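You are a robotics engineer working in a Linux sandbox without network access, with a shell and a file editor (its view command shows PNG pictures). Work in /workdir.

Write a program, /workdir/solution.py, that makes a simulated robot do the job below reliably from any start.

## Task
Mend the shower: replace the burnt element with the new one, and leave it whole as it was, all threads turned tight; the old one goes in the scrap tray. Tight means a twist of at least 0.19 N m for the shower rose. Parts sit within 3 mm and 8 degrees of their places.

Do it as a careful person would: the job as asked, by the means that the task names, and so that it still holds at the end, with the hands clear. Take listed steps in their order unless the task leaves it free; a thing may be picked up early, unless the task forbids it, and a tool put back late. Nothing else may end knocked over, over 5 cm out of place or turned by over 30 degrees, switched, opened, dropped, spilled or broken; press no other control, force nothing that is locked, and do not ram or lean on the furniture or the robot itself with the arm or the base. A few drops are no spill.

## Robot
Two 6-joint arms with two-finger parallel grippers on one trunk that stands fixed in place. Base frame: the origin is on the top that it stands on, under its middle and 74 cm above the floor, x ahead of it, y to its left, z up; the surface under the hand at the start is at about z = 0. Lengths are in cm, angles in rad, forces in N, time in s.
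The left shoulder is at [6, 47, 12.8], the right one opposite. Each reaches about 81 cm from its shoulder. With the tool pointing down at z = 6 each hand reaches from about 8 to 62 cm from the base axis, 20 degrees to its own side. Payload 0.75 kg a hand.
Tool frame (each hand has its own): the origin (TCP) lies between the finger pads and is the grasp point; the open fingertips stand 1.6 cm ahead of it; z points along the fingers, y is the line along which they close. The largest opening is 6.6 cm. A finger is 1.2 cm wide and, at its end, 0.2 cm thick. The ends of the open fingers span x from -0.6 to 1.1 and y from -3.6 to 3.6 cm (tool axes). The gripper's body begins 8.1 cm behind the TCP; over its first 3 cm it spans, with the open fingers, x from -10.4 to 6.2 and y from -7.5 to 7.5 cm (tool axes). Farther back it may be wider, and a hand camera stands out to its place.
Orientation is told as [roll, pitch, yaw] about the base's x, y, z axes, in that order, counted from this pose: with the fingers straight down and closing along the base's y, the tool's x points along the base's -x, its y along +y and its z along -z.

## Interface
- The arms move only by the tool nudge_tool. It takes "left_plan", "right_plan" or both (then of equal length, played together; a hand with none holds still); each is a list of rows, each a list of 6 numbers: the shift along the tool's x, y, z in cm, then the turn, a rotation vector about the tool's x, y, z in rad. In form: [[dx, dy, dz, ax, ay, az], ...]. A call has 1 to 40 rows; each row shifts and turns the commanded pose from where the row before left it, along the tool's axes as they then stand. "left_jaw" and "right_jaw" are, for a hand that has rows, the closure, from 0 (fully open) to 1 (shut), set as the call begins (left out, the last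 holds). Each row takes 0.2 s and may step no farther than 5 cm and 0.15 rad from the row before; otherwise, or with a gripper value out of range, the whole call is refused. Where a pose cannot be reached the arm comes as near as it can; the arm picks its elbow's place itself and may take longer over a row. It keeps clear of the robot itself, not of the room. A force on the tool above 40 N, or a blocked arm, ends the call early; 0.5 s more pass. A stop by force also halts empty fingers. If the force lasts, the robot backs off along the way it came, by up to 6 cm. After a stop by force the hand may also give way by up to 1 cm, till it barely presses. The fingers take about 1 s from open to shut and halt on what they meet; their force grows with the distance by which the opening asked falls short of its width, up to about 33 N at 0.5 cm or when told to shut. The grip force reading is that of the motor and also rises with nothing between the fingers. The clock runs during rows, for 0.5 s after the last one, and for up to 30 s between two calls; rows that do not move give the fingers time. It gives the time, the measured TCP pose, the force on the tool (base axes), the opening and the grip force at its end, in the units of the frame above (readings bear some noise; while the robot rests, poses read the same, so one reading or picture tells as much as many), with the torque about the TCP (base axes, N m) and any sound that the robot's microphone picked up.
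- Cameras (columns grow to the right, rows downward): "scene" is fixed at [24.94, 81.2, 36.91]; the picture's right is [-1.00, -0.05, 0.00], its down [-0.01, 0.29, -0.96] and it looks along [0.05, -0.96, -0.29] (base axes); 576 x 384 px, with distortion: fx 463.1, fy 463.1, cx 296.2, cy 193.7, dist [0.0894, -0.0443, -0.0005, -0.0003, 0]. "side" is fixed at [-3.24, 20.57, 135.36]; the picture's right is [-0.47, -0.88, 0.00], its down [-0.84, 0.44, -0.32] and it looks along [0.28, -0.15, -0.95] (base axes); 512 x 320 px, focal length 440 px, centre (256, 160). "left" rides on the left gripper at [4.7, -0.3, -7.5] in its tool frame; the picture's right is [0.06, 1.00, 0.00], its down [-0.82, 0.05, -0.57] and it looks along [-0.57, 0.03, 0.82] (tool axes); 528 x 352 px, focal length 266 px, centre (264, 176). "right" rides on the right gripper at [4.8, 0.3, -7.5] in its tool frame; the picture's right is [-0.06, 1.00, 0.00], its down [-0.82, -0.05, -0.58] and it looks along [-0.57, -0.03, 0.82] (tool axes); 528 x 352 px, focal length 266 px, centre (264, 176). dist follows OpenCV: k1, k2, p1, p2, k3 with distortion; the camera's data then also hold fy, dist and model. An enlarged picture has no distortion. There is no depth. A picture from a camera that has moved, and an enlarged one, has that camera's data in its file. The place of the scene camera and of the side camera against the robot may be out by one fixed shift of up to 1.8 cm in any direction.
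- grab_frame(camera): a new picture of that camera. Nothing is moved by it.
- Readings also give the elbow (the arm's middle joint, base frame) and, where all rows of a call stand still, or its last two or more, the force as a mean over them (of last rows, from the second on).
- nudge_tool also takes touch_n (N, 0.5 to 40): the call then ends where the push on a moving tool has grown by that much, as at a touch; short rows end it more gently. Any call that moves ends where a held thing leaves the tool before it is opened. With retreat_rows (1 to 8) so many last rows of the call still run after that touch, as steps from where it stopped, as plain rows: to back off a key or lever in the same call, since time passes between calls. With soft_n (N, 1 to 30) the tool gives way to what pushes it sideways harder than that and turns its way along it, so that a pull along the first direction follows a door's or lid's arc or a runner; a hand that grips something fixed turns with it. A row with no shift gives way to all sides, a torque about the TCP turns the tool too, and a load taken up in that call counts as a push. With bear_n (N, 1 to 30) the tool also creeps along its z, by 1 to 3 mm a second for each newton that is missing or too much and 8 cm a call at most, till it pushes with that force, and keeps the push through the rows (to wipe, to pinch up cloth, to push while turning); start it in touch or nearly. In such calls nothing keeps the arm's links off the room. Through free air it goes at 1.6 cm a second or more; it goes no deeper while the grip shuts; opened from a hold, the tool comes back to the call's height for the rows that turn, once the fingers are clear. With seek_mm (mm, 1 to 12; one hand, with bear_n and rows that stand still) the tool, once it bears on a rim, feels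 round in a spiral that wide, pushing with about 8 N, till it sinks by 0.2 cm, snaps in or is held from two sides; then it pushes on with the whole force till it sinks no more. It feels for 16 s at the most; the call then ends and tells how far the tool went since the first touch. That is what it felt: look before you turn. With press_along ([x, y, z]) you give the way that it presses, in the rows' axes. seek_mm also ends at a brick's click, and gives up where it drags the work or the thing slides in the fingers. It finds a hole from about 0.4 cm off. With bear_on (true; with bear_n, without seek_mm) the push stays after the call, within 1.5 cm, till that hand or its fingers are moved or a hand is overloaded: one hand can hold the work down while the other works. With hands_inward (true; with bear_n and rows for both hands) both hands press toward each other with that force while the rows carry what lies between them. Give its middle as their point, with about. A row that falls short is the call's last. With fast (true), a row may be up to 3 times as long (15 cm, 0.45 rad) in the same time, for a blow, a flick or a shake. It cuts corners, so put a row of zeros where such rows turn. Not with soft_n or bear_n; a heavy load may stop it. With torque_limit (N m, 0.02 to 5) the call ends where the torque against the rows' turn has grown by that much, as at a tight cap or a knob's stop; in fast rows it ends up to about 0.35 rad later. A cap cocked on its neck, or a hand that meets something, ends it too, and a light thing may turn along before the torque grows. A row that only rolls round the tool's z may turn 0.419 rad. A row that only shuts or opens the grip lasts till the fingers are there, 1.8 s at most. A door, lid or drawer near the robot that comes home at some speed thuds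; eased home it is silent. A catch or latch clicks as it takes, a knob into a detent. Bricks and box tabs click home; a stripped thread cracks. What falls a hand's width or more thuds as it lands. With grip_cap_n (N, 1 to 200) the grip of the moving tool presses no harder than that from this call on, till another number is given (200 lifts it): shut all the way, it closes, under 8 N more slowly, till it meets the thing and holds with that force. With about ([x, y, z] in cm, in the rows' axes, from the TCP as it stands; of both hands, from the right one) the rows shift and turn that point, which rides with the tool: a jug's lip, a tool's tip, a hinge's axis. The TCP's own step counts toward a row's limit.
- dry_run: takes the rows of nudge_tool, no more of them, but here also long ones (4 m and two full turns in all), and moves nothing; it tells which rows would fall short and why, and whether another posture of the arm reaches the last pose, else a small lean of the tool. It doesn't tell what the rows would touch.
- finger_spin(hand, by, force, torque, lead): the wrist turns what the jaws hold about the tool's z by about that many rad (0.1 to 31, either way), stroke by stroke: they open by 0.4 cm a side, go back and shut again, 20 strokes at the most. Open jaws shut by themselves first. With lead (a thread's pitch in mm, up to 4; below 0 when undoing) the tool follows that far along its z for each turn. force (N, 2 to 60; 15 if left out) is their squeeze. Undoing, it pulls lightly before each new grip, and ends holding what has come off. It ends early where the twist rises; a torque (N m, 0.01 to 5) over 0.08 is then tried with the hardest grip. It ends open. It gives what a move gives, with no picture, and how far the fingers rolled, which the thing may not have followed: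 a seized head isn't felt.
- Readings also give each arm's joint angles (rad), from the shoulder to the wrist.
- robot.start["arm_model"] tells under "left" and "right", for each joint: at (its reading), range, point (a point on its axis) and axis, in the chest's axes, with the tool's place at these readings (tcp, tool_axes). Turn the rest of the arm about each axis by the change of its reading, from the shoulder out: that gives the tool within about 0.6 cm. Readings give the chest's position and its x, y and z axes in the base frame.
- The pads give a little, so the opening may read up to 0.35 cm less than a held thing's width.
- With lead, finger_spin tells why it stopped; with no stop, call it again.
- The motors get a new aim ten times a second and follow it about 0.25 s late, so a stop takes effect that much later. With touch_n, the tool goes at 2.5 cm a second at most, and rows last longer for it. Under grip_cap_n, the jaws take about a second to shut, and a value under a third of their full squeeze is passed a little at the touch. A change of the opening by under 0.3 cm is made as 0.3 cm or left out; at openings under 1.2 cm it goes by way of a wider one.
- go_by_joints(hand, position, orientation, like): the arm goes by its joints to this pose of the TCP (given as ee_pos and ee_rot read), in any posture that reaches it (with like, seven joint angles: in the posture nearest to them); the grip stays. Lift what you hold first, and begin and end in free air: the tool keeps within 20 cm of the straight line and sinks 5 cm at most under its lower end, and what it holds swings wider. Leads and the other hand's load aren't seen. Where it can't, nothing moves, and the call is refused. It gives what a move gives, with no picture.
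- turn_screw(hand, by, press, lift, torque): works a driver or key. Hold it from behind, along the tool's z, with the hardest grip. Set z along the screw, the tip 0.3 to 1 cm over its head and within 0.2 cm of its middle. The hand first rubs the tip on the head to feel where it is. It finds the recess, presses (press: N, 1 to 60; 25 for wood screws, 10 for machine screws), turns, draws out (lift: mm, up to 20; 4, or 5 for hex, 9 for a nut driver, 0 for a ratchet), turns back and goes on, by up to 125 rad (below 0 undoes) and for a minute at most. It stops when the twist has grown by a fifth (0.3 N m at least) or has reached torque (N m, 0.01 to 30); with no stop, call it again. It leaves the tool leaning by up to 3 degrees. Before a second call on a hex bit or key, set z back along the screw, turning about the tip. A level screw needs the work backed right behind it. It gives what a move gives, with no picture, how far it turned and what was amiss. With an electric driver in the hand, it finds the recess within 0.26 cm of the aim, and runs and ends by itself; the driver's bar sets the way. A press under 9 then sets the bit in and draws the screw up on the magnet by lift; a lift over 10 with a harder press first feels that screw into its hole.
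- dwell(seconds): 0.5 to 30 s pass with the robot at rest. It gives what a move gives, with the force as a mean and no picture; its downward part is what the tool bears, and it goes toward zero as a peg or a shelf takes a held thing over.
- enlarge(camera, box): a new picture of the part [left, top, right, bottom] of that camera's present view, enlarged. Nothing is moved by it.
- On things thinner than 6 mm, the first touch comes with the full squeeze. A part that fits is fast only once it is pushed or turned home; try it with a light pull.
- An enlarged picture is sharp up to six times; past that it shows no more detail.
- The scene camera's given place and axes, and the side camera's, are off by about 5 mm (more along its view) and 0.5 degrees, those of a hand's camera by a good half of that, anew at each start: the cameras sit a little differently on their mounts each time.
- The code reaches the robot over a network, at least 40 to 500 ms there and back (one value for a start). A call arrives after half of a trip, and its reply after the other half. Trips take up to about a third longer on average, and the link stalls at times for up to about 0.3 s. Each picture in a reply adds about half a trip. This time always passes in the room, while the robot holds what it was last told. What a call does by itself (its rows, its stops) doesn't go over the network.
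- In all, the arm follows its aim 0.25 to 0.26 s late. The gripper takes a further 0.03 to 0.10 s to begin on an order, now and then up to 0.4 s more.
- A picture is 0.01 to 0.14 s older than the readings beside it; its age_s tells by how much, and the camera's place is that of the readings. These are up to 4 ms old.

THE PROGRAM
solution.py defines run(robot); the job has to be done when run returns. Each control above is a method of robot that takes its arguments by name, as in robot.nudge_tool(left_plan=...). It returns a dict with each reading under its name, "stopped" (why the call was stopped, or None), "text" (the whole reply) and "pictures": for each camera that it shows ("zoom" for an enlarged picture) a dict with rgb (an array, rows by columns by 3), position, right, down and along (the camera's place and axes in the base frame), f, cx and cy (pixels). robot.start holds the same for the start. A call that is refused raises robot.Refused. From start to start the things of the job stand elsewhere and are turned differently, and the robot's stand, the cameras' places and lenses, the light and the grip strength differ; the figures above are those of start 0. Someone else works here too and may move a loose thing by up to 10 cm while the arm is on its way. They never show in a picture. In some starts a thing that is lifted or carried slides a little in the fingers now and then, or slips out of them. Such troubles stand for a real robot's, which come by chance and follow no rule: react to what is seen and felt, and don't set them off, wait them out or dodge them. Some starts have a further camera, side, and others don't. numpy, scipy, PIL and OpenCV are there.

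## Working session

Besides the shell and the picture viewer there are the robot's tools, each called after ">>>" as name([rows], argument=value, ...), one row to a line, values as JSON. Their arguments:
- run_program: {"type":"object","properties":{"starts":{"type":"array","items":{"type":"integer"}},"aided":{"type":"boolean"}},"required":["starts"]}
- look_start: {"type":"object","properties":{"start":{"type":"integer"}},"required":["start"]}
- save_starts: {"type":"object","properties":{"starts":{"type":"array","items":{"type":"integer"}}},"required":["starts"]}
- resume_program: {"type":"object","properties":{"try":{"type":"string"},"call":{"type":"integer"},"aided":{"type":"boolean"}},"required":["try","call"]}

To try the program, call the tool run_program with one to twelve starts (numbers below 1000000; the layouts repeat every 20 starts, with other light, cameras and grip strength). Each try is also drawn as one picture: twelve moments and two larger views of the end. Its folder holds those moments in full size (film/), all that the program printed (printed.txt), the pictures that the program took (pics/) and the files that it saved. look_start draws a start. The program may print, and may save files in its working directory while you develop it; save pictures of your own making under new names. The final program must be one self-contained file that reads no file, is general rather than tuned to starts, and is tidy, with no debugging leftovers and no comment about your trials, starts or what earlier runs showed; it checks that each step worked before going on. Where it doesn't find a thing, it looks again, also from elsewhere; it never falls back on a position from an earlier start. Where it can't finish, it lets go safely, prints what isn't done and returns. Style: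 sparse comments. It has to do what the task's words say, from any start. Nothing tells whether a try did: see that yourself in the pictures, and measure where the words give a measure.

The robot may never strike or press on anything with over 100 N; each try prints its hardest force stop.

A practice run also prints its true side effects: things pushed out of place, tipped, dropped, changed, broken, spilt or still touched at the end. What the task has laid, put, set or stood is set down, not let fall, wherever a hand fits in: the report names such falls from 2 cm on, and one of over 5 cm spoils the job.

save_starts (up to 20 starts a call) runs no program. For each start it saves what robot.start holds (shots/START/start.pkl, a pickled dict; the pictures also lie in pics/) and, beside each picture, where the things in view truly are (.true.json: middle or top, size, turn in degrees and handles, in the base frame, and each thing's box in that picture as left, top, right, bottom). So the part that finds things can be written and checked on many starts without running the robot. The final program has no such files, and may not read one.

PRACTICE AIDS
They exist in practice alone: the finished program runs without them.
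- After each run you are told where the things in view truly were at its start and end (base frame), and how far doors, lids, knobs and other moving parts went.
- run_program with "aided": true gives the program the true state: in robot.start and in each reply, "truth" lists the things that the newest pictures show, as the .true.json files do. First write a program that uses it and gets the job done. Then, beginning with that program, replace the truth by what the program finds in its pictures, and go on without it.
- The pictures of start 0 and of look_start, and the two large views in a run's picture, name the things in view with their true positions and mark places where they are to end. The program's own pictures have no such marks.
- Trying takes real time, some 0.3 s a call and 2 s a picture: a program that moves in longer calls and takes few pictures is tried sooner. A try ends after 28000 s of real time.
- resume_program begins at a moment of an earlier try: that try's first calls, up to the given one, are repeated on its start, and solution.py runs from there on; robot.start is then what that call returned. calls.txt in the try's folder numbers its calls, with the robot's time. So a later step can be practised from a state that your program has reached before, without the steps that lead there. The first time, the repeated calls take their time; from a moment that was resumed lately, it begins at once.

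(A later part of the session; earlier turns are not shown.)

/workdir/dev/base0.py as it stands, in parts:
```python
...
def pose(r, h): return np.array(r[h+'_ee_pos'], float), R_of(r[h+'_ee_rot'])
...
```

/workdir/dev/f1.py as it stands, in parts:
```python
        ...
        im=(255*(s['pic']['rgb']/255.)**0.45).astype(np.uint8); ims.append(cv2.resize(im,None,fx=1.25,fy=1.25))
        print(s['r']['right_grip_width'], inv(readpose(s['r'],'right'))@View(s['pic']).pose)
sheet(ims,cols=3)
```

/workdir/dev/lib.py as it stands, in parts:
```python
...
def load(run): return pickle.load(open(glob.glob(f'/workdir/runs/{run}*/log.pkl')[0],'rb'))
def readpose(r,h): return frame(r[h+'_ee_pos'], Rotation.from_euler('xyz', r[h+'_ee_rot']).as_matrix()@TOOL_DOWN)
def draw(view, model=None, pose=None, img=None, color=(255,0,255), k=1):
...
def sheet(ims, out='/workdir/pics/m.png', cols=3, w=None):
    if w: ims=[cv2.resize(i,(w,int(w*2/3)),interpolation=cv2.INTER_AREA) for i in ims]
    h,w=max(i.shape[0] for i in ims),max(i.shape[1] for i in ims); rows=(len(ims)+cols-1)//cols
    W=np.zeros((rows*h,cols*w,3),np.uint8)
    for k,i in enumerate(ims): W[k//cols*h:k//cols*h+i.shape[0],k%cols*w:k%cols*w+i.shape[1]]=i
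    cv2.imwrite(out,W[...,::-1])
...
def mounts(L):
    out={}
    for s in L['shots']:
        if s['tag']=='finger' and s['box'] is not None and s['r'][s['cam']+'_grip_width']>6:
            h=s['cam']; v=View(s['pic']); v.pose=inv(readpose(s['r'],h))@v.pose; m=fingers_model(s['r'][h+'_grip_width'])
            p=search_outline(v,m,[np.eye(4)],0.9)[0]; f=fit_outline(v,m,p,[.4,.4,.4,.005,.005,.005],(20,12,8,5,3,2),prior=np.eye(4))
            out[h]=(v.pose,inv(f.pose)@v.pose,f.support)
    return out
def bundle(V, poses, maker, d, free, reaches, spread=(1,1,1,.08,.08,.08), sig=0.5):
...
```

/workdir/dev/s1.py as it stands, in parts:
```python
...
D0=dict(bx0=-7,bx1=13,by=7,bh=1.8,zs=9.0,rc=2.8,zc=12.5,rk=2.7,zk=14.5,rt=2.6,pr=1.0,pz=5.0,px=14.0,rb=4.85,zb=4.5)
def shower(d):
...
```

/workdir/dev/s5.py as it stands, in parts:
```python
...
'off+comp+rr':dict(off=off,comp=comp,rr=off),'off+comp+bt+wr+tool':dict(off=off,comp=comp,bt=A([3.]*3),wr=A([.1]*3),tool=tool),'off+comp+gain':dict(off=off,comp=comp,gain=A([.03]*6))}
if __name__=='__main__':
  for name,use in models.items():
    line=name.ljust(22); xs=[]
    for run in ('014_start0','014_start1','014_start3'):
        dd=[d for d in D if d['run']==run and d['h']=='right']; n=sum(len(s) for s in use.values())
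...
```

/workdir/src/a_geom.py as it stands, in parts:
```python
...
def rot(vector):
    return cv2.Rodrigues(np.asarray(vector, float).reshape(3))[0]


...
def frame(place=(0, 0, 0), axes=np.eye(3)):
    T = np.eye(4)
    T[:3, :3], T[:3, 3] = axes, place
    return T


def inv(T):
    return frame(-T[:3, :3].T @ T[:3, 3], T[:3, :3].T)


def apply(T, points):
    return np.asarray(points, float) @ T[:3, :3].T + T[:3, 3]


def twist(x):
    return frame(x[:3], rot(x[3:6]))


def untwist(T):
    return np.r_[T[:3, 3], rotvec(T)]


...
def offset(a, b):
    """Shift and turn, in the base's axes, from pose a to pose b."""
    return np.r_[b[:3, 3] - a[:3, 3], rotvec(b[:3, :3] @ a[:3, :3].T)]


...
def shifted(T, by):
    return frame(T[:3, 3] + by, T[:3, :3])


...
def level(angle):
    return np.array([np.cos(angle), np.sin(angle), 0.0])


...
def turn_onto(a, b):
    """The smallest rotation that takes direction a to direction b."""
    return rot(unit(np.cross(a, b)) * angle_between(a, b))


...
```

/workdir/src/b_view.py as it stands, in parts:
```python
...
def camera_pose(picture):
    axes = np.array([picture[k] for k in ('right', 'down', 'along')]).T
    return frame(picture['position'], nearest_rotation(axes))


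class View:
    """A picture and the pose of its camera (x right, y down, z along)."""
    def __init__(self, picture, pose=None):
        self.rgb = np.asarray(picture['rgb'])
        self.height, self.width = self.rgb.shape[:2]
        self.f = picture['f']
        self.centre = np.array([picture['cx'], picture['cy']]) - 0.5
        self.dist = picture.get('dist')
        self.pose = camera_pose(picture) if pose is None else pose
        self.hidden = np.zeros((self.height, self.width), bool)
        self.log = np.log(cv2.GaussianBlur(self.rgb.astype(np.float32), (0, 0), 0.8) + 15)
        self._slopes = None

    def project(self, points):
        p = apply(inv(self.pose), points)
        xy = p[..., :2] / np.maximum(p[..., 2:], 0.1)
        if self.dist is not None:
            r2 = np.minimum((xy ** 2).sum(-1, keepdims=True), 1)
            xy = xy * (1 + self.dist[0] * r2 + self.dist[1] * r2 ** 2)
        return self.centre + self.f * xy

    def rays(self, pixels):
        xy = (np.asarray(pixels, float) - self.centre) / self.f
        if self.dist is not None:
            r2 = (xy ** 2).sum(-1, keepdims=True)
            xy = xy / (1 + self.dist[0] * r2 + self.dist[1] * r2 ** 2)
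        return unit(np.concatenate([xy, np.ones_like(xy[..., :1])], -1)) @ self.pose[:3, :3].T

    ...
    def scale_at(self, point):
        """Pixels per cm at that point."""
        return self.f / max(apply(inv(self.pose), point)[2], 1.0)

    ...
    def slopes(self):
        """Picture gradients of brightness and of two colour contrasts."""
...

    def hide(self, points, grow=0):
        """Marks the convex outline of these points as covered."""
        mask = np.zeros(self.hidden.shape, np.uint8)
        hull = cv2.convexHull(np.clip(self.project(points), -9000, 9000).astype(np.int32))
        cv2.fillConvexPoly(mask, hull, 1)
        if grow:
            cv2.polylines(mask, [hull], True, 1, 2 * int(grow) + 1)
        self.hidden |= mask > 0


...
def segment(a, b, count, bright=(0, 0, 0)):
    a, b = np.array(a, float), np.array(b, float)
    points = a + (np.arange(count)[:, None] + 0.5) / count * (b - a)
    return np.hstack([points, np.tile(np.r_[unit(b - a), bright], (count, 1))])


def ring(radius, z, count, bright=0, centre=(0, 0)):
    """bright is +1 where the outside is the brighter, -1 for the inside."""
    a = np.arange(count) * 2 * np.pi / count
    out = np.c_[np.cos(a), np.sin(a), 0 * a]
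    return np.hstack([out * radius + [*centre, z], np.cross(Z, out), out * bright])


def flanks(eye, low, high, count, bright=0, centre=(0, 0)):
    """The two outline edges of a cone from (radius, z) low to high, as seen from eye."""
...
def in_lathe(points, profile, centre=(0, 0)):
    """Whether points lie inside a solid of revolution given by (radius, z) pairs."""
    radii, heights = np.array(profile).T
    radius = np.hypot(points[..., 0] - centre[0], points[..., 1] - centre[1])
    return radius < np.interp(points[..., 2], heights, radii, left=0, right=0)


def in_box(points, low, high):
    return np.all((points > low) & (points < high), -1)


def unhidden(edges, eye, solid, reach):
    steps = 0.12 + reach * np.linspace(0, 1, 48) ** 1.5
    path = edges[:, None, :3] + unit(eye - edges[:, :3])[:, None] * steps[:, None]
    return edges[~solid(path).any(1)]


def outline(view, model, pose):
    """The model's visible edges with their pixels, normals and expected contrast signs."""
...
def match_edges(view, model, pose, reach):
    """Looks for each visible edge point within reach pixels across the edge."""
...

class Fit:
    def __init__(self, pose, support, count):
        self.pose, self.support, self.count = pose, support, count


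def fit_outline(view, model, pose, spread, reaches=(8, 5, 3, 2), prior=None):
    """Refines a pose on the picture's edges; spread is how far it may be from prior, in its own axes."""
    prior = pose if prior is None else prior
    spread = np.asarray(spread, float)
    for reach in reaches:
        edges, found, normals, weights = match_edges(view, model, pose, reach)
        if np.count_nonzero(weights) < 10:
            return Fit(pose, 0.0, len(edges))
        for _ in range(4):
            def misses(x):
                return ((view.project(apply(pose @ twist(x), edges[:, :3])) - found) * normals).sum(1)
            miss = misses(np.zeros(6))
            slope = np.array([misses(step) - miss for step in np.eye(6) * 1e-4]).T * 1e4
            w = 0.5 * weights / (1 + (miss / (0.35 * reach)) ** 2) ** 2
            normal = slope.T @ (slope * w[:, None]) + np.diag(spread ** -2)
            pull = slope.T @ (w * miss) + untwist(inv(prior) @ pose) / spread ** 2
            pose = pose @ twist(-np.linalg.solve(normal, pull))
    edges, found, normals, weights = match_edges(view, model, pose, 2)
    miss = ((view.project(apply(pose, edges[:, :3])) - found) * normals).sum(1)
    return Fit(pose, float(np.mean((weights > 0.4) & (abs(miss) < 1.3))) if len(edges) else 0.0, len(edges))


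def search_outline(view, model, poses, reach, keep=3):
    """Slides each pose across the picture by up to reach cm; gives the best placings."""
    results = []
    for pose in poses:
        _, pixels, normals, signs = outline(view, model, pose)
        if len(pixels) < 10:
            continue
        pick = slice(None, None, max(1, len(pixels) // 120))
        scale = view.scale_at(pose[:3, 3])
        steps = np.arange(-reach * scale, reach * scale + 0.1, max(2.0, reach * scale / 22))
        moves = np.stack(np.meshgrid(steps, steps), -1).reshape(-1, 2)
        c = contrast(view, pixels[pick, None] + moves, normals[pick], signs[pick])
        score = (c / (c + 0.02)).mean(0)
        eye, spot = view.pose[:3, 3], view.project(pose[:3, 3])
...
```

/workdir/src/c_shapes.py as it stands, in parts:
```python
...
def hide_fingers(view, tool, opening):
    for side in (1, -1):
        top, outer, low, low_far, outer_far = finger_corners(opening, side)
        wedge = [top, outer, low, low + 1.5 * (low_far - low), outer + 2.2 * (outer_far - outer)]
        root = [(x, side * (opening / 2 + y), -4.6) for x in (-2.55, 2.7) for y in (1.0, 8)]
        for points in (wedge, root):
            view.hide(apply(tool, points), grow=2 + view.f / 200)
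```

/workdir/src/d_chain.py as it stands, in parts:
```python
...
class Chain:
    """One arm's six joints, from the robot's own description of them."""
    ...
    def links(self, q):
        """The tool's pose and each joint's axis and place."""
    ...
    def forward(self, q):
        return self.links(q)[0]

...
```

```bash
cd /workdir/dev; cat > k2.py <<'E'
from lib import *
def lever(c,q):
    T,A,P=c.links(q)
    masses=[(1,(P[1]+P[2])/2,.8),(2,P[3],.7),(4,T[:3,3]-T[:3,2]*11,.9)]
    return np.array([sum(m*np.cross(x-P[j],-Z)@A[j] for k,x,m in masses if k>=j) for j in range(6)])/30
for s in (0,1,3):
    L=load(f'015_start{s}'); st=L['start']; c=Chain(st['arm_model']['right'],np.array(st['chest position']))
    N=[n for n in L['notes'] if n['h']=='right']
    rows=[(n['u']-n['q'],np.sign(n['u']-p['u'])*(abs(n['u']-p['u'])>.04),lever(c,n['q']),n['tag']) for p,n in zip(N,N[1:]) if n['tag'] in('big','mid')]
    for tag in ('big','mid'):
      for j in range(6):
        R=[r for r in rows if r[1][j]!=0 and r[3]==tag]; A=np.array([[1,r[2][j],r[1][j]] for r in R]); b=np.array([r[0][j] for r in R])*1000
        x=np.linalg.lstsq(A,b,rcond=1e-6)[0]; print(s,tag,j,np.round(x,1),'rms %.1f'%np.std(A@x-b),'lever %.2f..%.2f'%(A[:,1].min(),A[:,1].max()))
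    if s==0:
      for p,n in zip(N,N[1:]):
        if n['tag']=='small': print(np.round((n['u']-p['u'])[0]*1000),np.round((n['q']-p['q'])*1000,1),np.round((n['u']-n['q'])*1000).astype(int))
E
python3 k2.py
```

```text
0 big 0 [0.7 0.  2.3] rms 3.7 lever 0.00..0.00
0 big 1 [ 17.4 -13.2  16.7] rms 5.1 lever 0.97..2.26
0 big 2 [-36.6  25.3   8.4] rms 7.9 lever 1.34..1.53
0 big 3 [-1.6 26.2  7.3] rms 4.1 lever -0.07..0.19
0 big 4 [  1.7 -67.6   2.8] rms 4.9 lever -0.03..0.17
0 big 5 [2.3 0.  4.3] rms 5.9 lever 0.00..0.00
0 mid 0 [0.8 0.  3. ] rms 5.4 lever 0.00..0.00
0 mid 1 [10.5 -8.6 14.6] rms 5.3 lever 0.89..2.22
0 mid 2 [11.4 -8.7  5. ] rms 7.3 lever 1.31..1.52
0 mid 3 [-2.2 34.   5.6] rms 6.0 lever -0.08..0.20
0 mid 4 [ -0.7 -11.    7.3] rms 4.7 lever -0.05..0.16
0 mid 5 [1.9 0.  2.9] rms 7.2 lever 0.00..0.00
3.0 [-0.9  0.8  2.5 -1.3 -1.9  4.4] [ 1  8  4  2 -1  6]
3.0 [ 3.3  0.6  0.5 -0.3  4.3  2.9] [ 1  4  1  6 -3  6]
3.0 [ 1.5  0.5 -0.7  0.2  1.2  4. ] [ 2  1 -2  8 -1  5]
3.0 [ 4.  -0.5  1.2 -0.1  0.9  6.2] [ 1 -2 -6 11  1  1]
3.0 [ 2.7  0.3 -9.1 15.4 10.1 -1.7] [ 1 -5  0 -1 -6  6]
3.0 [ 2.3 -0.7  0.6 -0.3 -1.   1.4] [ 2 -8 -3  2 -2  8]
3.0 [ 4.9  1.6 -2.8  2.7  2.5  6.1] [  0 -12  -4   3  -1   5]
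3.0 [ 0.9 -1.2 -0.2  4.4 -0.   2.6] [  2 -14  -6   1   2   5]
3.0 [ 4.4 -0.7  0.1  0.   1.9  8.5] [  1 -16 -10   4   3  -1]
3.0 [ 2.9  0.6 -1.3 -0.4  3.2  3.6] [  1 -20 -11   8   3  -1]
3.0 [ 3.2 -1.1 -5.2  4.6  6.4  1.1] [  1 -22  -9   6  -1   1]
3.0 [ 3.7 -1.6 -3.8  3.4  4.5  6.1] [  0 -23  -8   6  -2  -2]
-3.0 [-0.9 -2.4  0.4 -1.5 -2.5 -1.1] [ -2 -18  -6   4  -3  -4]
-3.0 [-1.3  1.6 -1.6 -3.7  1.  -3.3] [ -4 -16  -1   5  -7  -4]
-3.0 [-3.7 -0.2  0.4 -4.1 -7.7 -3. ] [ -3 -13   2   6  -2  -4]
-3.0 [-3.  -1.1  0.4  2.9  0.2 -6. ] [-3 -9  4  0 -5 -1]
-3.0 [-5.1 -0.6  6.5 -2.1 -9.8 -2.6] [-1 -6  1 -1  2 -1]
-3.0 [-0.6  0.8 -0.9 -5.1  0.1 -2.9] [-3 -3  5  1 -2 -1]
-3.0 [-2.8 -0.7  3.1  1.9 -0.4 -2.6] [-3  0  5 -4 -4 -2]
-3.0 [-5.1  0.   8.1 -9.4 -3.8 -8.8] [-1  3 -1  3 -3  4]
-3.0 [-1.3  0.4  0.2 -0.2  0.4  3.9] [-3  6  2  0 -7 -3]
-3.0 [-3.5 -0.   1.2 -3.6 -5.  -2.7] [-2  9  4  0 -5 -3]
-3.0 [-2.1 -0.5  6.  -2.9 -3.5 -4.8] [-3 12  1  0 -4 -1]
-3.0 [-4.7  1.5  3.3 -2.  -4.2 -1.5] [-2 14  1 -1 -3 -3]
-3.0 [-2.4  3.8  1.7 -4.  -2.6 -4. ] [-2 13  2  0 -3 -2]
-3.0 [-3.1  1.9  5.1 -5.1 -4.6 -3.2] [-2 14  0  2 -2 -2]
-3.0 [-3.   6.   1.7 -2.6 -2.1 -1.4] [-2 11  1  2 -3 -3]
-3.0 [-1.   3.9  1.3 -1.5  0.1 -3.7] [-4 10  3  1 -6 -2]
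2.0 [-0.1 -0.1  0.9 -0.3 -0.6  1.3] [-2  8  0  3 -3 -2]
2.0 [-0.   0.1  0.6 -0.3 -0.2  0.1] [ 0  6 -3  5 -1  0]
2.0 [ 2.8  1.   0.  -0.3 -0.7  4.2] [-1  3 -5  8  2 -2]
2.0 [ 2.7  1.  -2.1  1.8  5.8 -0.6] [-1  0 -5  8 -2  1]
2.0 [ 0.4 -2.1  1.6  1.5 -3.4  0.9] [ 0  0 -8  8  3  2]
2.0 [ 2.5  0.6 -1.3  5.   9.4  2.9] [ 0 -2 -9  5 -4  1]
2.0 [2.4 0.2 0.2 1.4 1.5 1.1] [ -1  -5 -11   6  -3   2]
2.0 [-0.1 -0.4 -1.1  4.9 -0.  -1. ] [  1  -6 -12   3  -1   5]
2.0 [ 3.8  0.  -3.3 -0.7  2.2 12.4] [  0  -8 -11   6  -2  -6]
2.0 [ 0.6 -0.5 -1.1  0.2 -0.7 -1.1] [  1 -10 -11   7   1  -3]
2.0 [ 1.1 -1.4 -3.8  6.3  2.5 -3.1] [  2 -10 -10   3   1   2]
2.0 [ 3.5 -0.1 -3.8  1.8  3.8  4.5] [  1 -12  -8   3  -1   0]
2.0 [ 2.8  1.7 -3.4  1.2  3.1 -0.2] [  0 -16  -6   4  -2   2]
2.0 [ 2.7 -2.6  1.4  0.1 -0.1  3.4] [ -1 -15 -10   6   0   1]
2.0 [ 0.7  0.2 -3.8  4.1  0.4  0.1] [  0 -18  -8   4   1   2]
2.0 [ 2.4 -1.4 -1.3  0.7  0.8  0.7] [  0 -18  -9   5   3   4]
2.0 [ 0.4 -0.2 -2.2  1.2  2.8  0.2] [  2 -20  -9   6   2   6]
2.0 [ 4.5 -0.7 -0.4 -1.5  4.6 15.5] [ -1 -21 -10   9  -1  -8]
2.0 [ 0.7 -2.8 -6.9 11.3  2.5 -8.1] [  0 -21  -5   0  -1   2]
2.0 [ 0.9 -1.  -0.6 -1.7  1.4  2.1] [  1 -22  -7   4  -1   2]
2.0 [ 3.3 -0.9 -0.9 -0.7  4.8  1.2] [  0 -23  -8   7  -3   3]
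2.0 [ 1.7 -1.4 -2.4  2.  -1.1  4.3] [  0 -23  -7   7   0   1]
-6.0 [-1.9 -0.4  0.1 -3.7  0.9 -4.3] [ -4 -17  -1   4  -7  -1]
-6.0 [ -4.8  -1.8   4.6  -5.7 -13.4  -8.4] [-5 -9  0  4  0  1]
-6.0 [-6.9  1.  -0.2 -1.6  1.2 -5.7] [-4 -4  6  0 -7  1]
-6.0 [ -4.6  -0.7   3.4 -10.4  -5.1  -3.3] [-5  3  9  4 -8 -2]
-6.0 [-5.8 -0.7 12.  -6.5 -8.5 -2.6] [-6  9  3  4 -5 -5]
-6.0 [-6.3  6.   2.  -3.7 -3.7 -3.1] [-5  9  7  2 -8 -8]
-6.0 [-3.3  2.7 11.  -9.8 -3.3 -2.9] [ -8  13   2   6 -10 -11]
-6.0 [-10.3   8.6   0.3   1.3  -8.5 -19.7] [-4 10  7 -1 -8  3]
-6.0 [-7.2  5.7  5.5 -8.2 -8.6 -1.3] [-3 10  8  1 -5 -2]
6.0 [ 2.6 -0.1  1.5 -1.7 -0.6  1.1] [1 4 1 8 1 3]
6.0 [ 6.  -1.3 -0.7  3.1  7.1  8.5] [ 1  0 -5 11  0  0]
6.0 [ 5.8  2.3 -5.2  5.6  3.8  3.7] [ 1 -9 -6 12  2  3]
6.0 [ 5.5 -0.3 -5.3  8.3  6.7  8.9] [  1 -14  -6   9   2   0]
6.0 [ 2.7 -0.9 -1.9  9.1  1.7 -1. ] [  5 -19 -10   6   6   7]
6.0 [ 7.6 -0.9 -8.6  1.  11.2 13.7] [  3 -25  -8  11   1  -1]
6.0 [  5.2 -15.   -0.3  11.2   1.4  -0.8] [  4 -16 -13   6   5   6]
6.0 [ 8.6 -4.4 -7.7  4.9 11.6  8. ] [  1 -17 -12   7   0   4]
1 big 0 [1.8 0.  3.2] rms 4.6 lever 0.00..0.00
1 big 1 [12.7 -9.9 18.3] rms 5.1 lever 0.98..2.24
1 big 2 [ 14.9 -14.3   9.4] rms 7.3 lever 1.35..1.53
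1 big 3 [-4.1 58.4  5.8] rms 3.4 lever -0.08..0.19
1 big 4 [  9.5 -95.5  -1.1] rms 3.8 lever -0.03..0.17
1 big 5 [2.2 0.  4.7] rms 7.0 lever 0.00..0.00
1 mid 0 [2.4 0.  3.3] rms 5.5 lever 0.00..0.00
1 mid 1 [ 7.7 -5.9 17.7] rms 5.0 lever 0.90..2.20
1 mid 2 [ 21.7 -19.3   7.4] rms 6.3 lever 1.31..1.52
1 mid 3 [-5.8 66.8  6.1] rms 5.7 lever -0.08..0.20
1 mid 4 [ 1.8 21.3  5.8] rms 4.1 lever -0.05..0.16
1 mid 5 [ 4.6  0.  -0. ] rms 7.6 lever 0.00..0.00
3 big 0 [4.4 0.  4.5] rms 6.4 lever 0.00..0.00
3 big 1 [ 8.4 -2.4 15. ] rms 4.8 lever 0.96..2.24
3 big 2 [-50.   29.2   9.9] rms 5.9 lever 1.35..1.53
3 big 3 [-9.1 73.3  8.3] rms 6.3 lever -0.08..0.19
3 big 4 [  5.6 -66.3   2.1] rms 5.1 lever -0.02..0.17
3 big 5 [4.5 0.  3.2] rms 11.1 lever 0.00..0.00
3 mid 0 [5.4 0.  3.6] rms 6.8 lever 0.00..0.00
3 mid 1 [17.4 -7.9 16.3] rms 3.5 lever 0.87..2.20
3 mid 2 [-10.6   1.8   9.4] rms 5.8 lever 1.31..1.52
3 mid 3 [-9.6 54.5  5. ] rms 6.1 lever -0.09..0.20
3 mid 4 [  4.  -19.1   6.2] rms 4.9 lever -0.05..0.16
3 mid 5 [5.1 0.  2.2] rms 8.0 lever 0.00..0.00
```

```bash
cd /workdir/dev; cat > k3.py <<'E'
from s1 import *
d=dict(D0,**{'bx0': -6.148, 'bx1': 13.398, 'by': 7.424, 'bh': 1.845, 'zs': 8.949, 'rc': 2.706, 'zc': 12.652, 'rk': 2.718, 'rt': 2.702, 'pr': 1.08, 'pz': 4.939, 'rb': 5.004})
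m=shower(d)
for s in (0,):
    L=load(f'015_start{s}'); st=L['start']; c=Chain(st['arm_model']['right'],np.array(st['chest position']))
    S=frame(np.array([t['centre'] for t in st['truth'] if t['name']=='shower rose'][0])*[1,1,0]); P=None; prev=None; ims=[]
    M=inv(readpose(st,'right'))@camera_pose(st['pictures']['right'])
    for name,kw,r in L['calls']:
        if name=='nudge_tool': last=r; continue
        pic=r['pictures']['zoom']; v=View(pic); T=v.pose@inv(M); hide_fingers(v,T,6.6)
        if P is None:
            P=max([fit_outline(v,m,p,[1,1,1,.08,.08,.08],(16,12,8,5,3,2)) for p in search_outline(v,m,[S@twist([0,0,0,0,0,a]) for a in (-.1,-.05,0,.05,.1)],3,keep=5)],key=lambda f:f.support).pose
        f=fit_outline(v,m,P,[1,1,1,.08,.08,.08],(8,5,3,2)); P=f.pose
        e=offset(T,S@inv(P)@T)
        print('%.2f'%f.support,'p',np.round(T[:3,3],2),'rep',np.round(offset(readpose(last,'right'),T)*[10,10,10,1000,1000,1000],1),'err',np.round(e[:3]*10,1),np.round(e[3:]*1000)); ims.append(draw(v,m,P))
    sheet(ims[::12])
    N=[n for n in L['notes'] if n['tag']=='small']
    for p,n in list(zip(N,N[1:]))[24:50]:
        print(np.round(offset(c.forward(p['u']),c.forward(n['u']))*[10,10,10,1000,1000,1000],1),np.round(offset(c.forward(p['q']),c.forward(n['q']))*[10,10,10,1000,1000,1000],1))
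E
python3 k3.py
```

```text
0.53 p [30.46 -9.94 18.7 ] rep [ 0.4 -0.4 -0.7  0.6  0.5  2.8] err [ -6.1  -6.7 -10.3] [  15.  -38. -100.]
0.40 p [30.4  -9.95 18.67] rep [ 0.6 -0.1  0.2  4.1  0.7  0.9] err [ -6.4  -7.5 -10.3] [  38.  -28. -101.]
0.39 p [30.18 -9.84 18.65] rep [0.4 0.2 0.1 1.5 0.5 2.5] err [ -3.7  -7.8 -10. ] [  32.   -9. -101.]
0.57 p [29.88 -9.78 18.71] rep [ 0.2  0.1 -0.2  2.9  1.4  0.9] err [ 0.6 -7.7 -9.1] [  22.   36. -102.]
0.87 p [29.58 -9.68 18.71] rep [-0.1 -0.2 -0.   1.3 -0.2  3.1] err [ 6.1 -7.5 -8.7] [   7.   81. -106.]
0.86 p [29.36 -9.56 18.79] rep [0.2 0.  0.2 1.6 0.2 3.9] err [ 6.2 -6.9 -8.7] [   7.   83. -116.]
0.82 p [29.1  -9.45 19.07] rep [ 0.4  0.1 -0.1  1.5 -0.1  2.8] err [ 6.7 -7.  -8.4] [   7.   87. -110.]
0.85 p [29.23 -9.46 19.25] rep [ 0.3 -0.2  0.3  2.1 -0.2  4.5] err [ 6.8 -7.  -8.7] [   7.   88. -106.]
0.86 p [29.47 -9.5  19.26] rep [ 0.3 -0.3  0.2  1.8  0.1  2.5] err [ 6.8 -8.3 -8.7] [  7.  89. -89.]
0.86 p [29.68 -9.54 19.14] rep [ 0.  -0.3  0.1  1.5  1.6  2.7] err [ 7.  -8.5 -8.6] [  7.  88. -89.]
0.83 p [30.01 -9.85 18.9 ] rep [ 0.2 -0.1  0.   3.6  0.7  1. ] err [ 6.3 -8.8 -8.7] [  8.  84. -90.]
0.84 p [30.23 -9.9  18.9 ] rep [ 0.4 -0.2  0.2  0.9  1.2  3.3] err [ 6.2 -8.9 -8.8] [  8.  83. -89.]
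0.82 p [ 30.43 -10.06  18.58] rep [ 0.   0.2 -0.1  1.3 -0.1  3.7] err [ 5.7 -8.2 -8.7] [   9.   82. -108.]
0.81 p [ 30.71 -10.17  18.27] rep [ 0.3 -0.1  0.2  1.5  0.5  2.8] err [ 6.2 -8.3 -8.8] [   8.   83. -109.]
0.89 p [ 30.92 -10.22  17.79] rep [ 0.6  0.  -0.1  0.9  1.2  3.4] err [ 6.  -8.6 -8.5] [   8.   83. -109.]
0.84 p [ 30.92 -10.25  17.74] rep [ 0.6 -0.1 -0.2  0.9  1.3  2.3] err [ 6.1 -8.6 -8.4] [   9.   85. -109.]
0.79 p [ 30.69 -10.17  17.73] rep [ 0.2 -0.2 -0.1  1.7  0.9  3.8] err [ 6.4 -8.5 -8.4] [   8.   84. -108.]
0.83 p [ 30.53 -10.23  17.73] rep [0.2 0.1 0.1 1.5 0.4 2.2] err [ 6.1 -8.8 -8.7] [   9.   85. -108.]
0.81 p [ 30.39 -10.22  17.69] rep [0.2 0.  0.2 1.3 0.3 2.5] err [ 6.5 -9.1 -8.4] [  7.  86. -95.]
0.86 p [ 30.26 -10.04  17.87] rep [ 0.2 -0.   0.3  1.6  0.4  2.4] err [ 6.5 -9.4 -8.6] [  7.  86. -89.]
0.84 p [30.08 -9.9  18.05] rep [0.4 0.2 0.1 1.6 0.3 2.2] err [ 6.3 -9.7 -8.5] [  6.  86. -81.]
0.84 p [29.89 -9.83 18.14] rep [ 0.5 -0.2  0.1  0.9 -0.9  2.2] err [ 6.4 -9.4 -8.5] [  6.  85. -81.]
0.83 p [29.72 -9.69 18.26] rep [ 0.2 -0.2 -0.1  1.6  0.6  1.6] err [ 6.3 -9.5 -8.4] [  6.  83. -79.]
0.86 p [29.59 -9.65 18.45] rep [ 0.4 -0.1  0.3  1.2  1.2  2.8] err [ 6.4 -9.9 -8.7] [  6.  83. -73.]
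0.82 p [29.48 -9.57 18.69] rep [ 0.5 -0.   0.1  1.3  0.   3.3] err [ 6.1 -9.9 -8.7] [  6.  82. -69.]
0.83 p [29.26 -9.5  18.88] rep [ 0.1 -0.3  0.1  1.1 -1.1  2.7] err [  6.8 -10.1  -8.5] [  5.  86. -63.]
0.86 p [29.58 -9.44 18.91] rep [ 0.4  0.2 -0.   0.7 -0.   2.2] err [  6.7 -10.2  -8.5] [  5.  85. -66.]
0.86 p [30.11 -9.66 18.95] rep [ 0.4  0.2 -0.1  0.9  0.3  3. ] err [  6.6 -10.5  -8.7] [  6.  83. -65.]
0.83 p [30.56 -9.98 18.41] rep [ 0.3 -0.  -0.   1.4 -0.6  4.9] err [  6.5 -10.8  -8.7] [  6.  84. -66.]
0.87 p [ 31.08 -10.25  17.66] rep [ 0.4 -0.  -0.1  1.3  0.6  2.2] err [  6.8 -10.9  -8.6] [  6.  85. -66.]
0.87 p [ 31.04 -10.25  17.39] rep [0.2 0.2 0.  1.  0.6 0.4] err [  6.6 -11.   -8.5] [  6.  84. -66.]
0.88 p [ 30.58 -10.    17.49] rep [ 0.3 -0.   0.2  1.8  0.8  1.4] err [  6.8 -11.   -8.4] [  6.  86. -66.]
0.84 p [30.14 -9.82 17.81] rep [-0.1 -0.1  0.4  3.6  1.   2.9] err [  6.9 -10.   -8.5] [  6.  86. -78.]
0.83 p [29.53 -9.71 18.58] rep [ 0.1  0.1 -0.5  2.1  3.5  1.3] err [ 6.2 -9.6 -8.3] [  6.  83. -79.]
[ 1.2 -0.6 -1.9 -7.2 -0.6  2.3] [ 1.3 -0.7 -1.8 -8.  -2.   4.5]
[ 1.2 -0.6 -1.9 -7.2 -0.6  2.3] [ 1.3 -0.3 -2.7 -7.9 -0.1  0.5]
[ 1.2 -0.6 -1.9 -7.3 -0.5  2.4] [ 0.5 -0.3 -1.8 -8.5 -0.2  1.7]
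[-0.8  0.4  1.2  4.8  0.3 -1.6] [-0.  -0.1 -0.2  0.6  0.  -0.2]
[-0.8  0.4  1.2  4.8  0.4 -1.6] [ 0.  -0.1 -0.2 -0.6 -0.   0.2]
[-0.8  0.4  1.2  4.8  0.4 -1.6] [-1.   0.9 -0.4  2.8  0.1  1.1]
[-0.8  0.4  1.2  4.8  0.4 -1.6] [-0.9 -0.   0.2 -2.3 -0.1 -2.3]
[-0.8  0.4  1.2  4.8  0.4 -1.6] [-0.5  0.2  0.   3.4  2.1  1.9]
[-0.8  0.4  1.2  4.8  0.4 -1.5] [-1.1 -1.1 -0.2 -1.2  2.  -8.6]
[-0.8  0.4  1.2  4.8  0.5 -1.5] [-1.   0.2 -0.3 -0.   1.  -0. ]
[-0.8  0.4  1.2  4.8  0.5 -1.5] [-0.4  0.  -0.2  1.6  4.  -1.5]
[-0.8  0.4  1.2  4.8  0.5 -1.5] [-1.1  1.3  1.2 12.1 -1.9 -4.8]
[-0.8  0.4  1.2  4.8  0.5 -1.5] [-0.2  0.5  0.5  1.1 -0.   1.6]
[-0.8  0.3  1.2  4.8  0.5 -1.5] [-0.8  0.3  0.9  2.3  4.  -1.7]
[-0.8  0.3  1.2  4.8  0.6 -1.5] [-1.2  0.9  1.1  5.8 -0.1 -2.8]
[-0.8  0.3  1.2  4.8  0.6 -1.5] [-0.9  0.9  0.3 -0.   0.  -0. ]
[-0.8  0.3  1.2  4.8  0.6 -1.5] [-1.1  0.2  0.6  4.  -0.1  0.7]
[-0.8  0.3  1.2  4.8  0.6 -1.5] [-0.5  0.8  0.5  4.1  2.9 -1.3]
[-0.8  0.3  1.2  4.8  0.6 -1.5] [-0.9  0.6  0.9  2.9 -0.1  1.1]
[-0.8  0.3  1.2  4.8  0.7 -1.5] [-0.1  0.   0.7  1.2 -0.  -2.4]
[-0.8  0.3  1.2  4.8  0.7 -1.5] [-1.4  0.3  0.8 10.9 -2.6 -7.5]
[-0.8  0.3  1.2  4.8  0.7 -1.5] [-1.1  0.6  1.7  3.4  7.8 -0.9]
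[-0.8  0.3  1.2  4.8  0.7 -1.5] [-0.1  0.1  0.9  2.2 -2.2 -0.8]
[-0.9  0.3  1.2  4.8  0.7 -1.5] [-1.  -0.   0.9 -0.1 -2.  -1. ]
[-0.9  0.3  1.2  4.8  0.8 -1.5] [-0.8  1.   1.   8.3  1.4 -0.6]
[  2.6  -0.9  -3.6 -14.3  -2.2   4.4] [ 1.1 -0.5  0.7 -4.4 -3.7  1.3]
```

```bash
cd /workdir; python3 - <<'E'
p='/workdir/src/b_view.py'; s=open(p).read()
s=s.replace("self._slopes = None\n","self._slopes = self._responses = None\n")
s=s.replace('''    def hide(self, points, grow=0):''','''    def responses(self):
        """Half-size, widened maps of edge strength: 16 signed directions, then 8 unsigned."""
        if self._responses is None:
            gx, gy = self.slopes()
            maps = [None] * 24
            for k in range(8):
                nx, ny, _ = level(k * np.pi / 8).astype(np.float32)
                across, along = gx * nx + gy * ny, gy * nx - gx * ny
                strength = np.sqrt((across ** 2).sum(-1)) - 0.9 * np.sqrt((along ** 2).sum(-1))
                strength = np.maximum(strength, 0) * ~self.hidden
                strength /= strength + 0.02
                for index, keep in ((k, across[..., 0] > 0), (k + 8, across[..., 0] < 0), (k + 16, True)):
                    wide = cv2.dilate(strength * keep, np.ones((5, 5), np.uint8))
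                    maps[index] = cv2.GaussianBlur(wide, (0, 0), 1.5)[::2, ::2]
            self._responses = maps
        return self._responses

    def hide(self, points, grow=0):''')
a=s.index('class Fit:')
s=s[:a]+'''class Fit:
    """A fitted pose, the share of its outline that the picture bears out, and how well it is fixed."""

    def __init__(self, pose, support=0.0, count=0, information=None):
        self.pose, self.support, self.count, self.information = pose, support, count, information


def fit_outline(view, model, pose, spread, reaches=(8, 5, 3, 2), prior=None):
    """Refines a pose on the picture's edges; spread is how far it may be from prior, in its own axes."""
    prior = pose if prior is None else prior
    spread = np.asarray(spread, float)
    for reach in reaches:
        edges, found, normals, weights = match_edges(view, model, pose, reach)
        if np.count_nonzero(weights) < 10:
            return Fit(pose)
        for _ in range(4):
            def misses(x):
                return ((view.project(apply(pose @ twist(x), edges[:, :3])) - found) * normals).sum(1)
            miss = misses(np.zeros(6))
            slope = np.array([misses(step) - miss for step in np.eye(6) * 1e-4]).T * 1e4
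            w = 0.5 * weights / (1 + (miss / (0.35 * reach)) ** 2) ** 2
            normal = slope.T @ (slope * w[:, None]) + np.diag(spread ** -2)
            pull = slope.T @ (w * miss) + untwist(inv(prior) @ pose) / spread ** 2
            pose = pose @ twist(-np.linalg.solve(normal, pull))
    edges, found, normals, weights = match_edges(view, model, pose, 2)
    if len(edges) < 10:
        return Fit(pose)
    miss = ((view.project(apply(pose, edges[:, :3])) - found) * normals).sum(1)
    return Fit(pose, float(np.mean((weights > 0.4) & (abs(miss) < 1.3))), len(edges), normal)


def search_outline(view, model, poses, reach, keep=3):
    """Slides each pose across the picture by up to reach cm; gives the best placings."""
    maps, results = view.responses(), []
    height, width = maps[0].shape
    for pose in poses:
        _, pixels, normals, signs = outline(view, model, pose)
        if len(pixels) < 10:
            continue
        span = int(min(reach * view.scale_at(pose[:3, 3]) / 2, 90)) + 1
        facing = normals * np.where(signs == 0, 1, signs)[:, None]
        kinds = np.rint(np.arctan2(facing[:, 1], facing[:, 0]) * 8 / np.pi).astype(int) % 16
        kinds = np.where(signs == 0, 16 + kinds % 8, kinds)
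        score = np.zeros((2 * span + 1, 2 * span + 1), np.float32)
        corners = np.rint(np.clip(pixels, -9000, 9000) / 2).astype(int) - span
        for (u, v), kind in zip(corners, kinds):
            u0, u1 = max(u, 0), min(u + 2 * span + 1, width)
            v0, v1 = max(v, 0), min(v + 2 * span + 1, height)
            if u0 < u1 and v0 < v1:
                score[v0 - v:v1 - v, u0 - u:u1 - u] += maps[kind][v0:v1, u0:u1]
        move = 2.0 * (np.array(np.unravel_index(score.argmax(), score.shape))[::-1] - span)
        eye, spot = view.pose[:3, 3], view.project(pose[:3, 3])
        swing = turn_onto(view.rays(spot), view.rays(spot + move))
        results.append((score.max() / len(pixels), frame(eye + swing @ (pose[:3, 3] - eye), pose[:3, :3])))
    return [pose for _, pose in sorted(results, key=lambda r: -r[0])[:keep]]


def locate(view, model, poses, reach, spread, keep=4):
    """The best fit of the model within reach of any of these poses."""
    fits = [fit_outline(view, model, pose, spread, (12, 8, 5, 3, 2))
            for pose in search_outline(view, model, poses, reach, keep)]
    return max(fits, key=lambda fit: fit.support * fit.count ** 0.2, default=Fit(np.eye(4)))
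'''
open(p,'w').write(s)
E
cd dev; cat > o1.py <<'E'
from lib import *
import time
O0=dict(rn=4.65,ri=4.25,zn=8.6,rp=1.72,zp=8.65,zf=7.5,rh=.25,yh=.8,zb=7.5)
def opened(d,top=None):
    def solid(p):
        r=np.hypot(p[...,0],p[...,1]); z=p[...,2]
        s=in_lathe(p,[(3.5,1.85),(4.97,4.5),(4.97,d['zb']-.03)])|((r<d['rn']-.03)&(r>d['ri']+.03)&(z<d['zn']-.03)&(z>7))|((r<d['rp']-.03)&(z<d['zp']-.03)&(z>7))
        s|=in_box(p,(-6.1,-7.37,0),(13.35,7.37,1.8))|((np.hypot(p[...,1],z-4.94)<1.03)&(p[...,0]>0)&(p[...,0]<14))
        if top: s|=in_lathe(p,[(1.4,8.6),(1.0,9.6),(1.0,13.2)])
        return s
    def edges(eye,cull=True):
        P=frame((0,0,4.94),rot(Y*np.pi/2)); pe=flanks(apply(inv(P),eye),(1.08,5.5),(1.08,13.5),10,-1)
        pe=np.hstack([apply(P,pe[:,:3]),pe[:,3:6]@P[:3,:3].T,pe[:,6:]@P[:3,:3].T])
        c=[(-6.148,-7.424),(13.398,-7.424),(13.398,7.424),(-6.148,7.424)]
        E=[segment((*c[i],z),(*c[(i+1)%4],z),16) for i in range(4) for z in (0,1.845)]+[segment((*k,0.2),(*k,1.65),3) for k in c]
        E+=[pe,ring(d['rn'],d['zn'],48),ring(d['ri'],d['zn'],60),ring(d['rp'],d['zp'],32),ring(5,d['zb'],40),flanks(eye,(5,4.5),(5,7.3),5,-1)]
        E+=[ring(d['rh'],d['zp'],8,1,(0,s*d['yh'])) for s in (1,-1)]
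        E=np.vstack(E)
        return unhidden(E,eye,solid,14) if cull else E
    return edges
if __name__=='__main__':
    M=mounts(load('014_start0'))['right'][1]; L=load('012'); S=frame((36.5,-10,0)); V=[];P=[]
    for i in (1,2,3,4,5,7,9):
        s=L['shots'][i]; T=readpose(s['r'],'right'); v=View(s['pic'],T@M); hide_fingers(v,T,s['r']['right_grip_width'])
        if i>3: v.hide(apply(T,[(x,y,z) for x in (-1.1,1.1) for y in (-1.5,1.5) for z in (-1,4.6)]))
        else: v.hide(apply(shifted(S,(.5,0,0)),[(x,y,z) for x in (-1.1,1.1) for y in (-1.5,1.5) for z in (8.6,13.3)]))
        t=time.time(); f=locate(v,opened(O0),[S@frame((0,0,12))@twist([0,0,0,-.046,-.062,a])@frame((0,0,-12)) for a in (-.1,-.05,0,.05,.1)],2,[1,1,1,.08,.08,.08]); print(f.support,time.time()-t); V.append(v);P.append(f.pose)
    d,P=bundle(V,P,opened,O0,['rn','ri','zn','rp','zp','rh','yh','zb'],(12,8,6,4,3,2))
    sheet([draw(v,opened(d),p) for v,p in zip(V,P)],cols=3)
E
python3 o1.py
```

```text
0.7903225806451613 0.19659948348999023
0.47058823529411764 0.18917465209960938
0.791907514450867 0.19970345497131348
0.5625 0.19570255279541016
0.4789915966386555 0.1964399814605713
0.8823529411764706 0.19884753227233887
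0.48951048951048953 0.20387911796569824
{'rn': 4.607, 'ri': 4.203, 'zn': 8.445, 'rp': 1.801, 'zp': 8.567, 'rh': 0.45, 'yh': 0.64, 'zb': 7.322} med 0.26255579695480913
```

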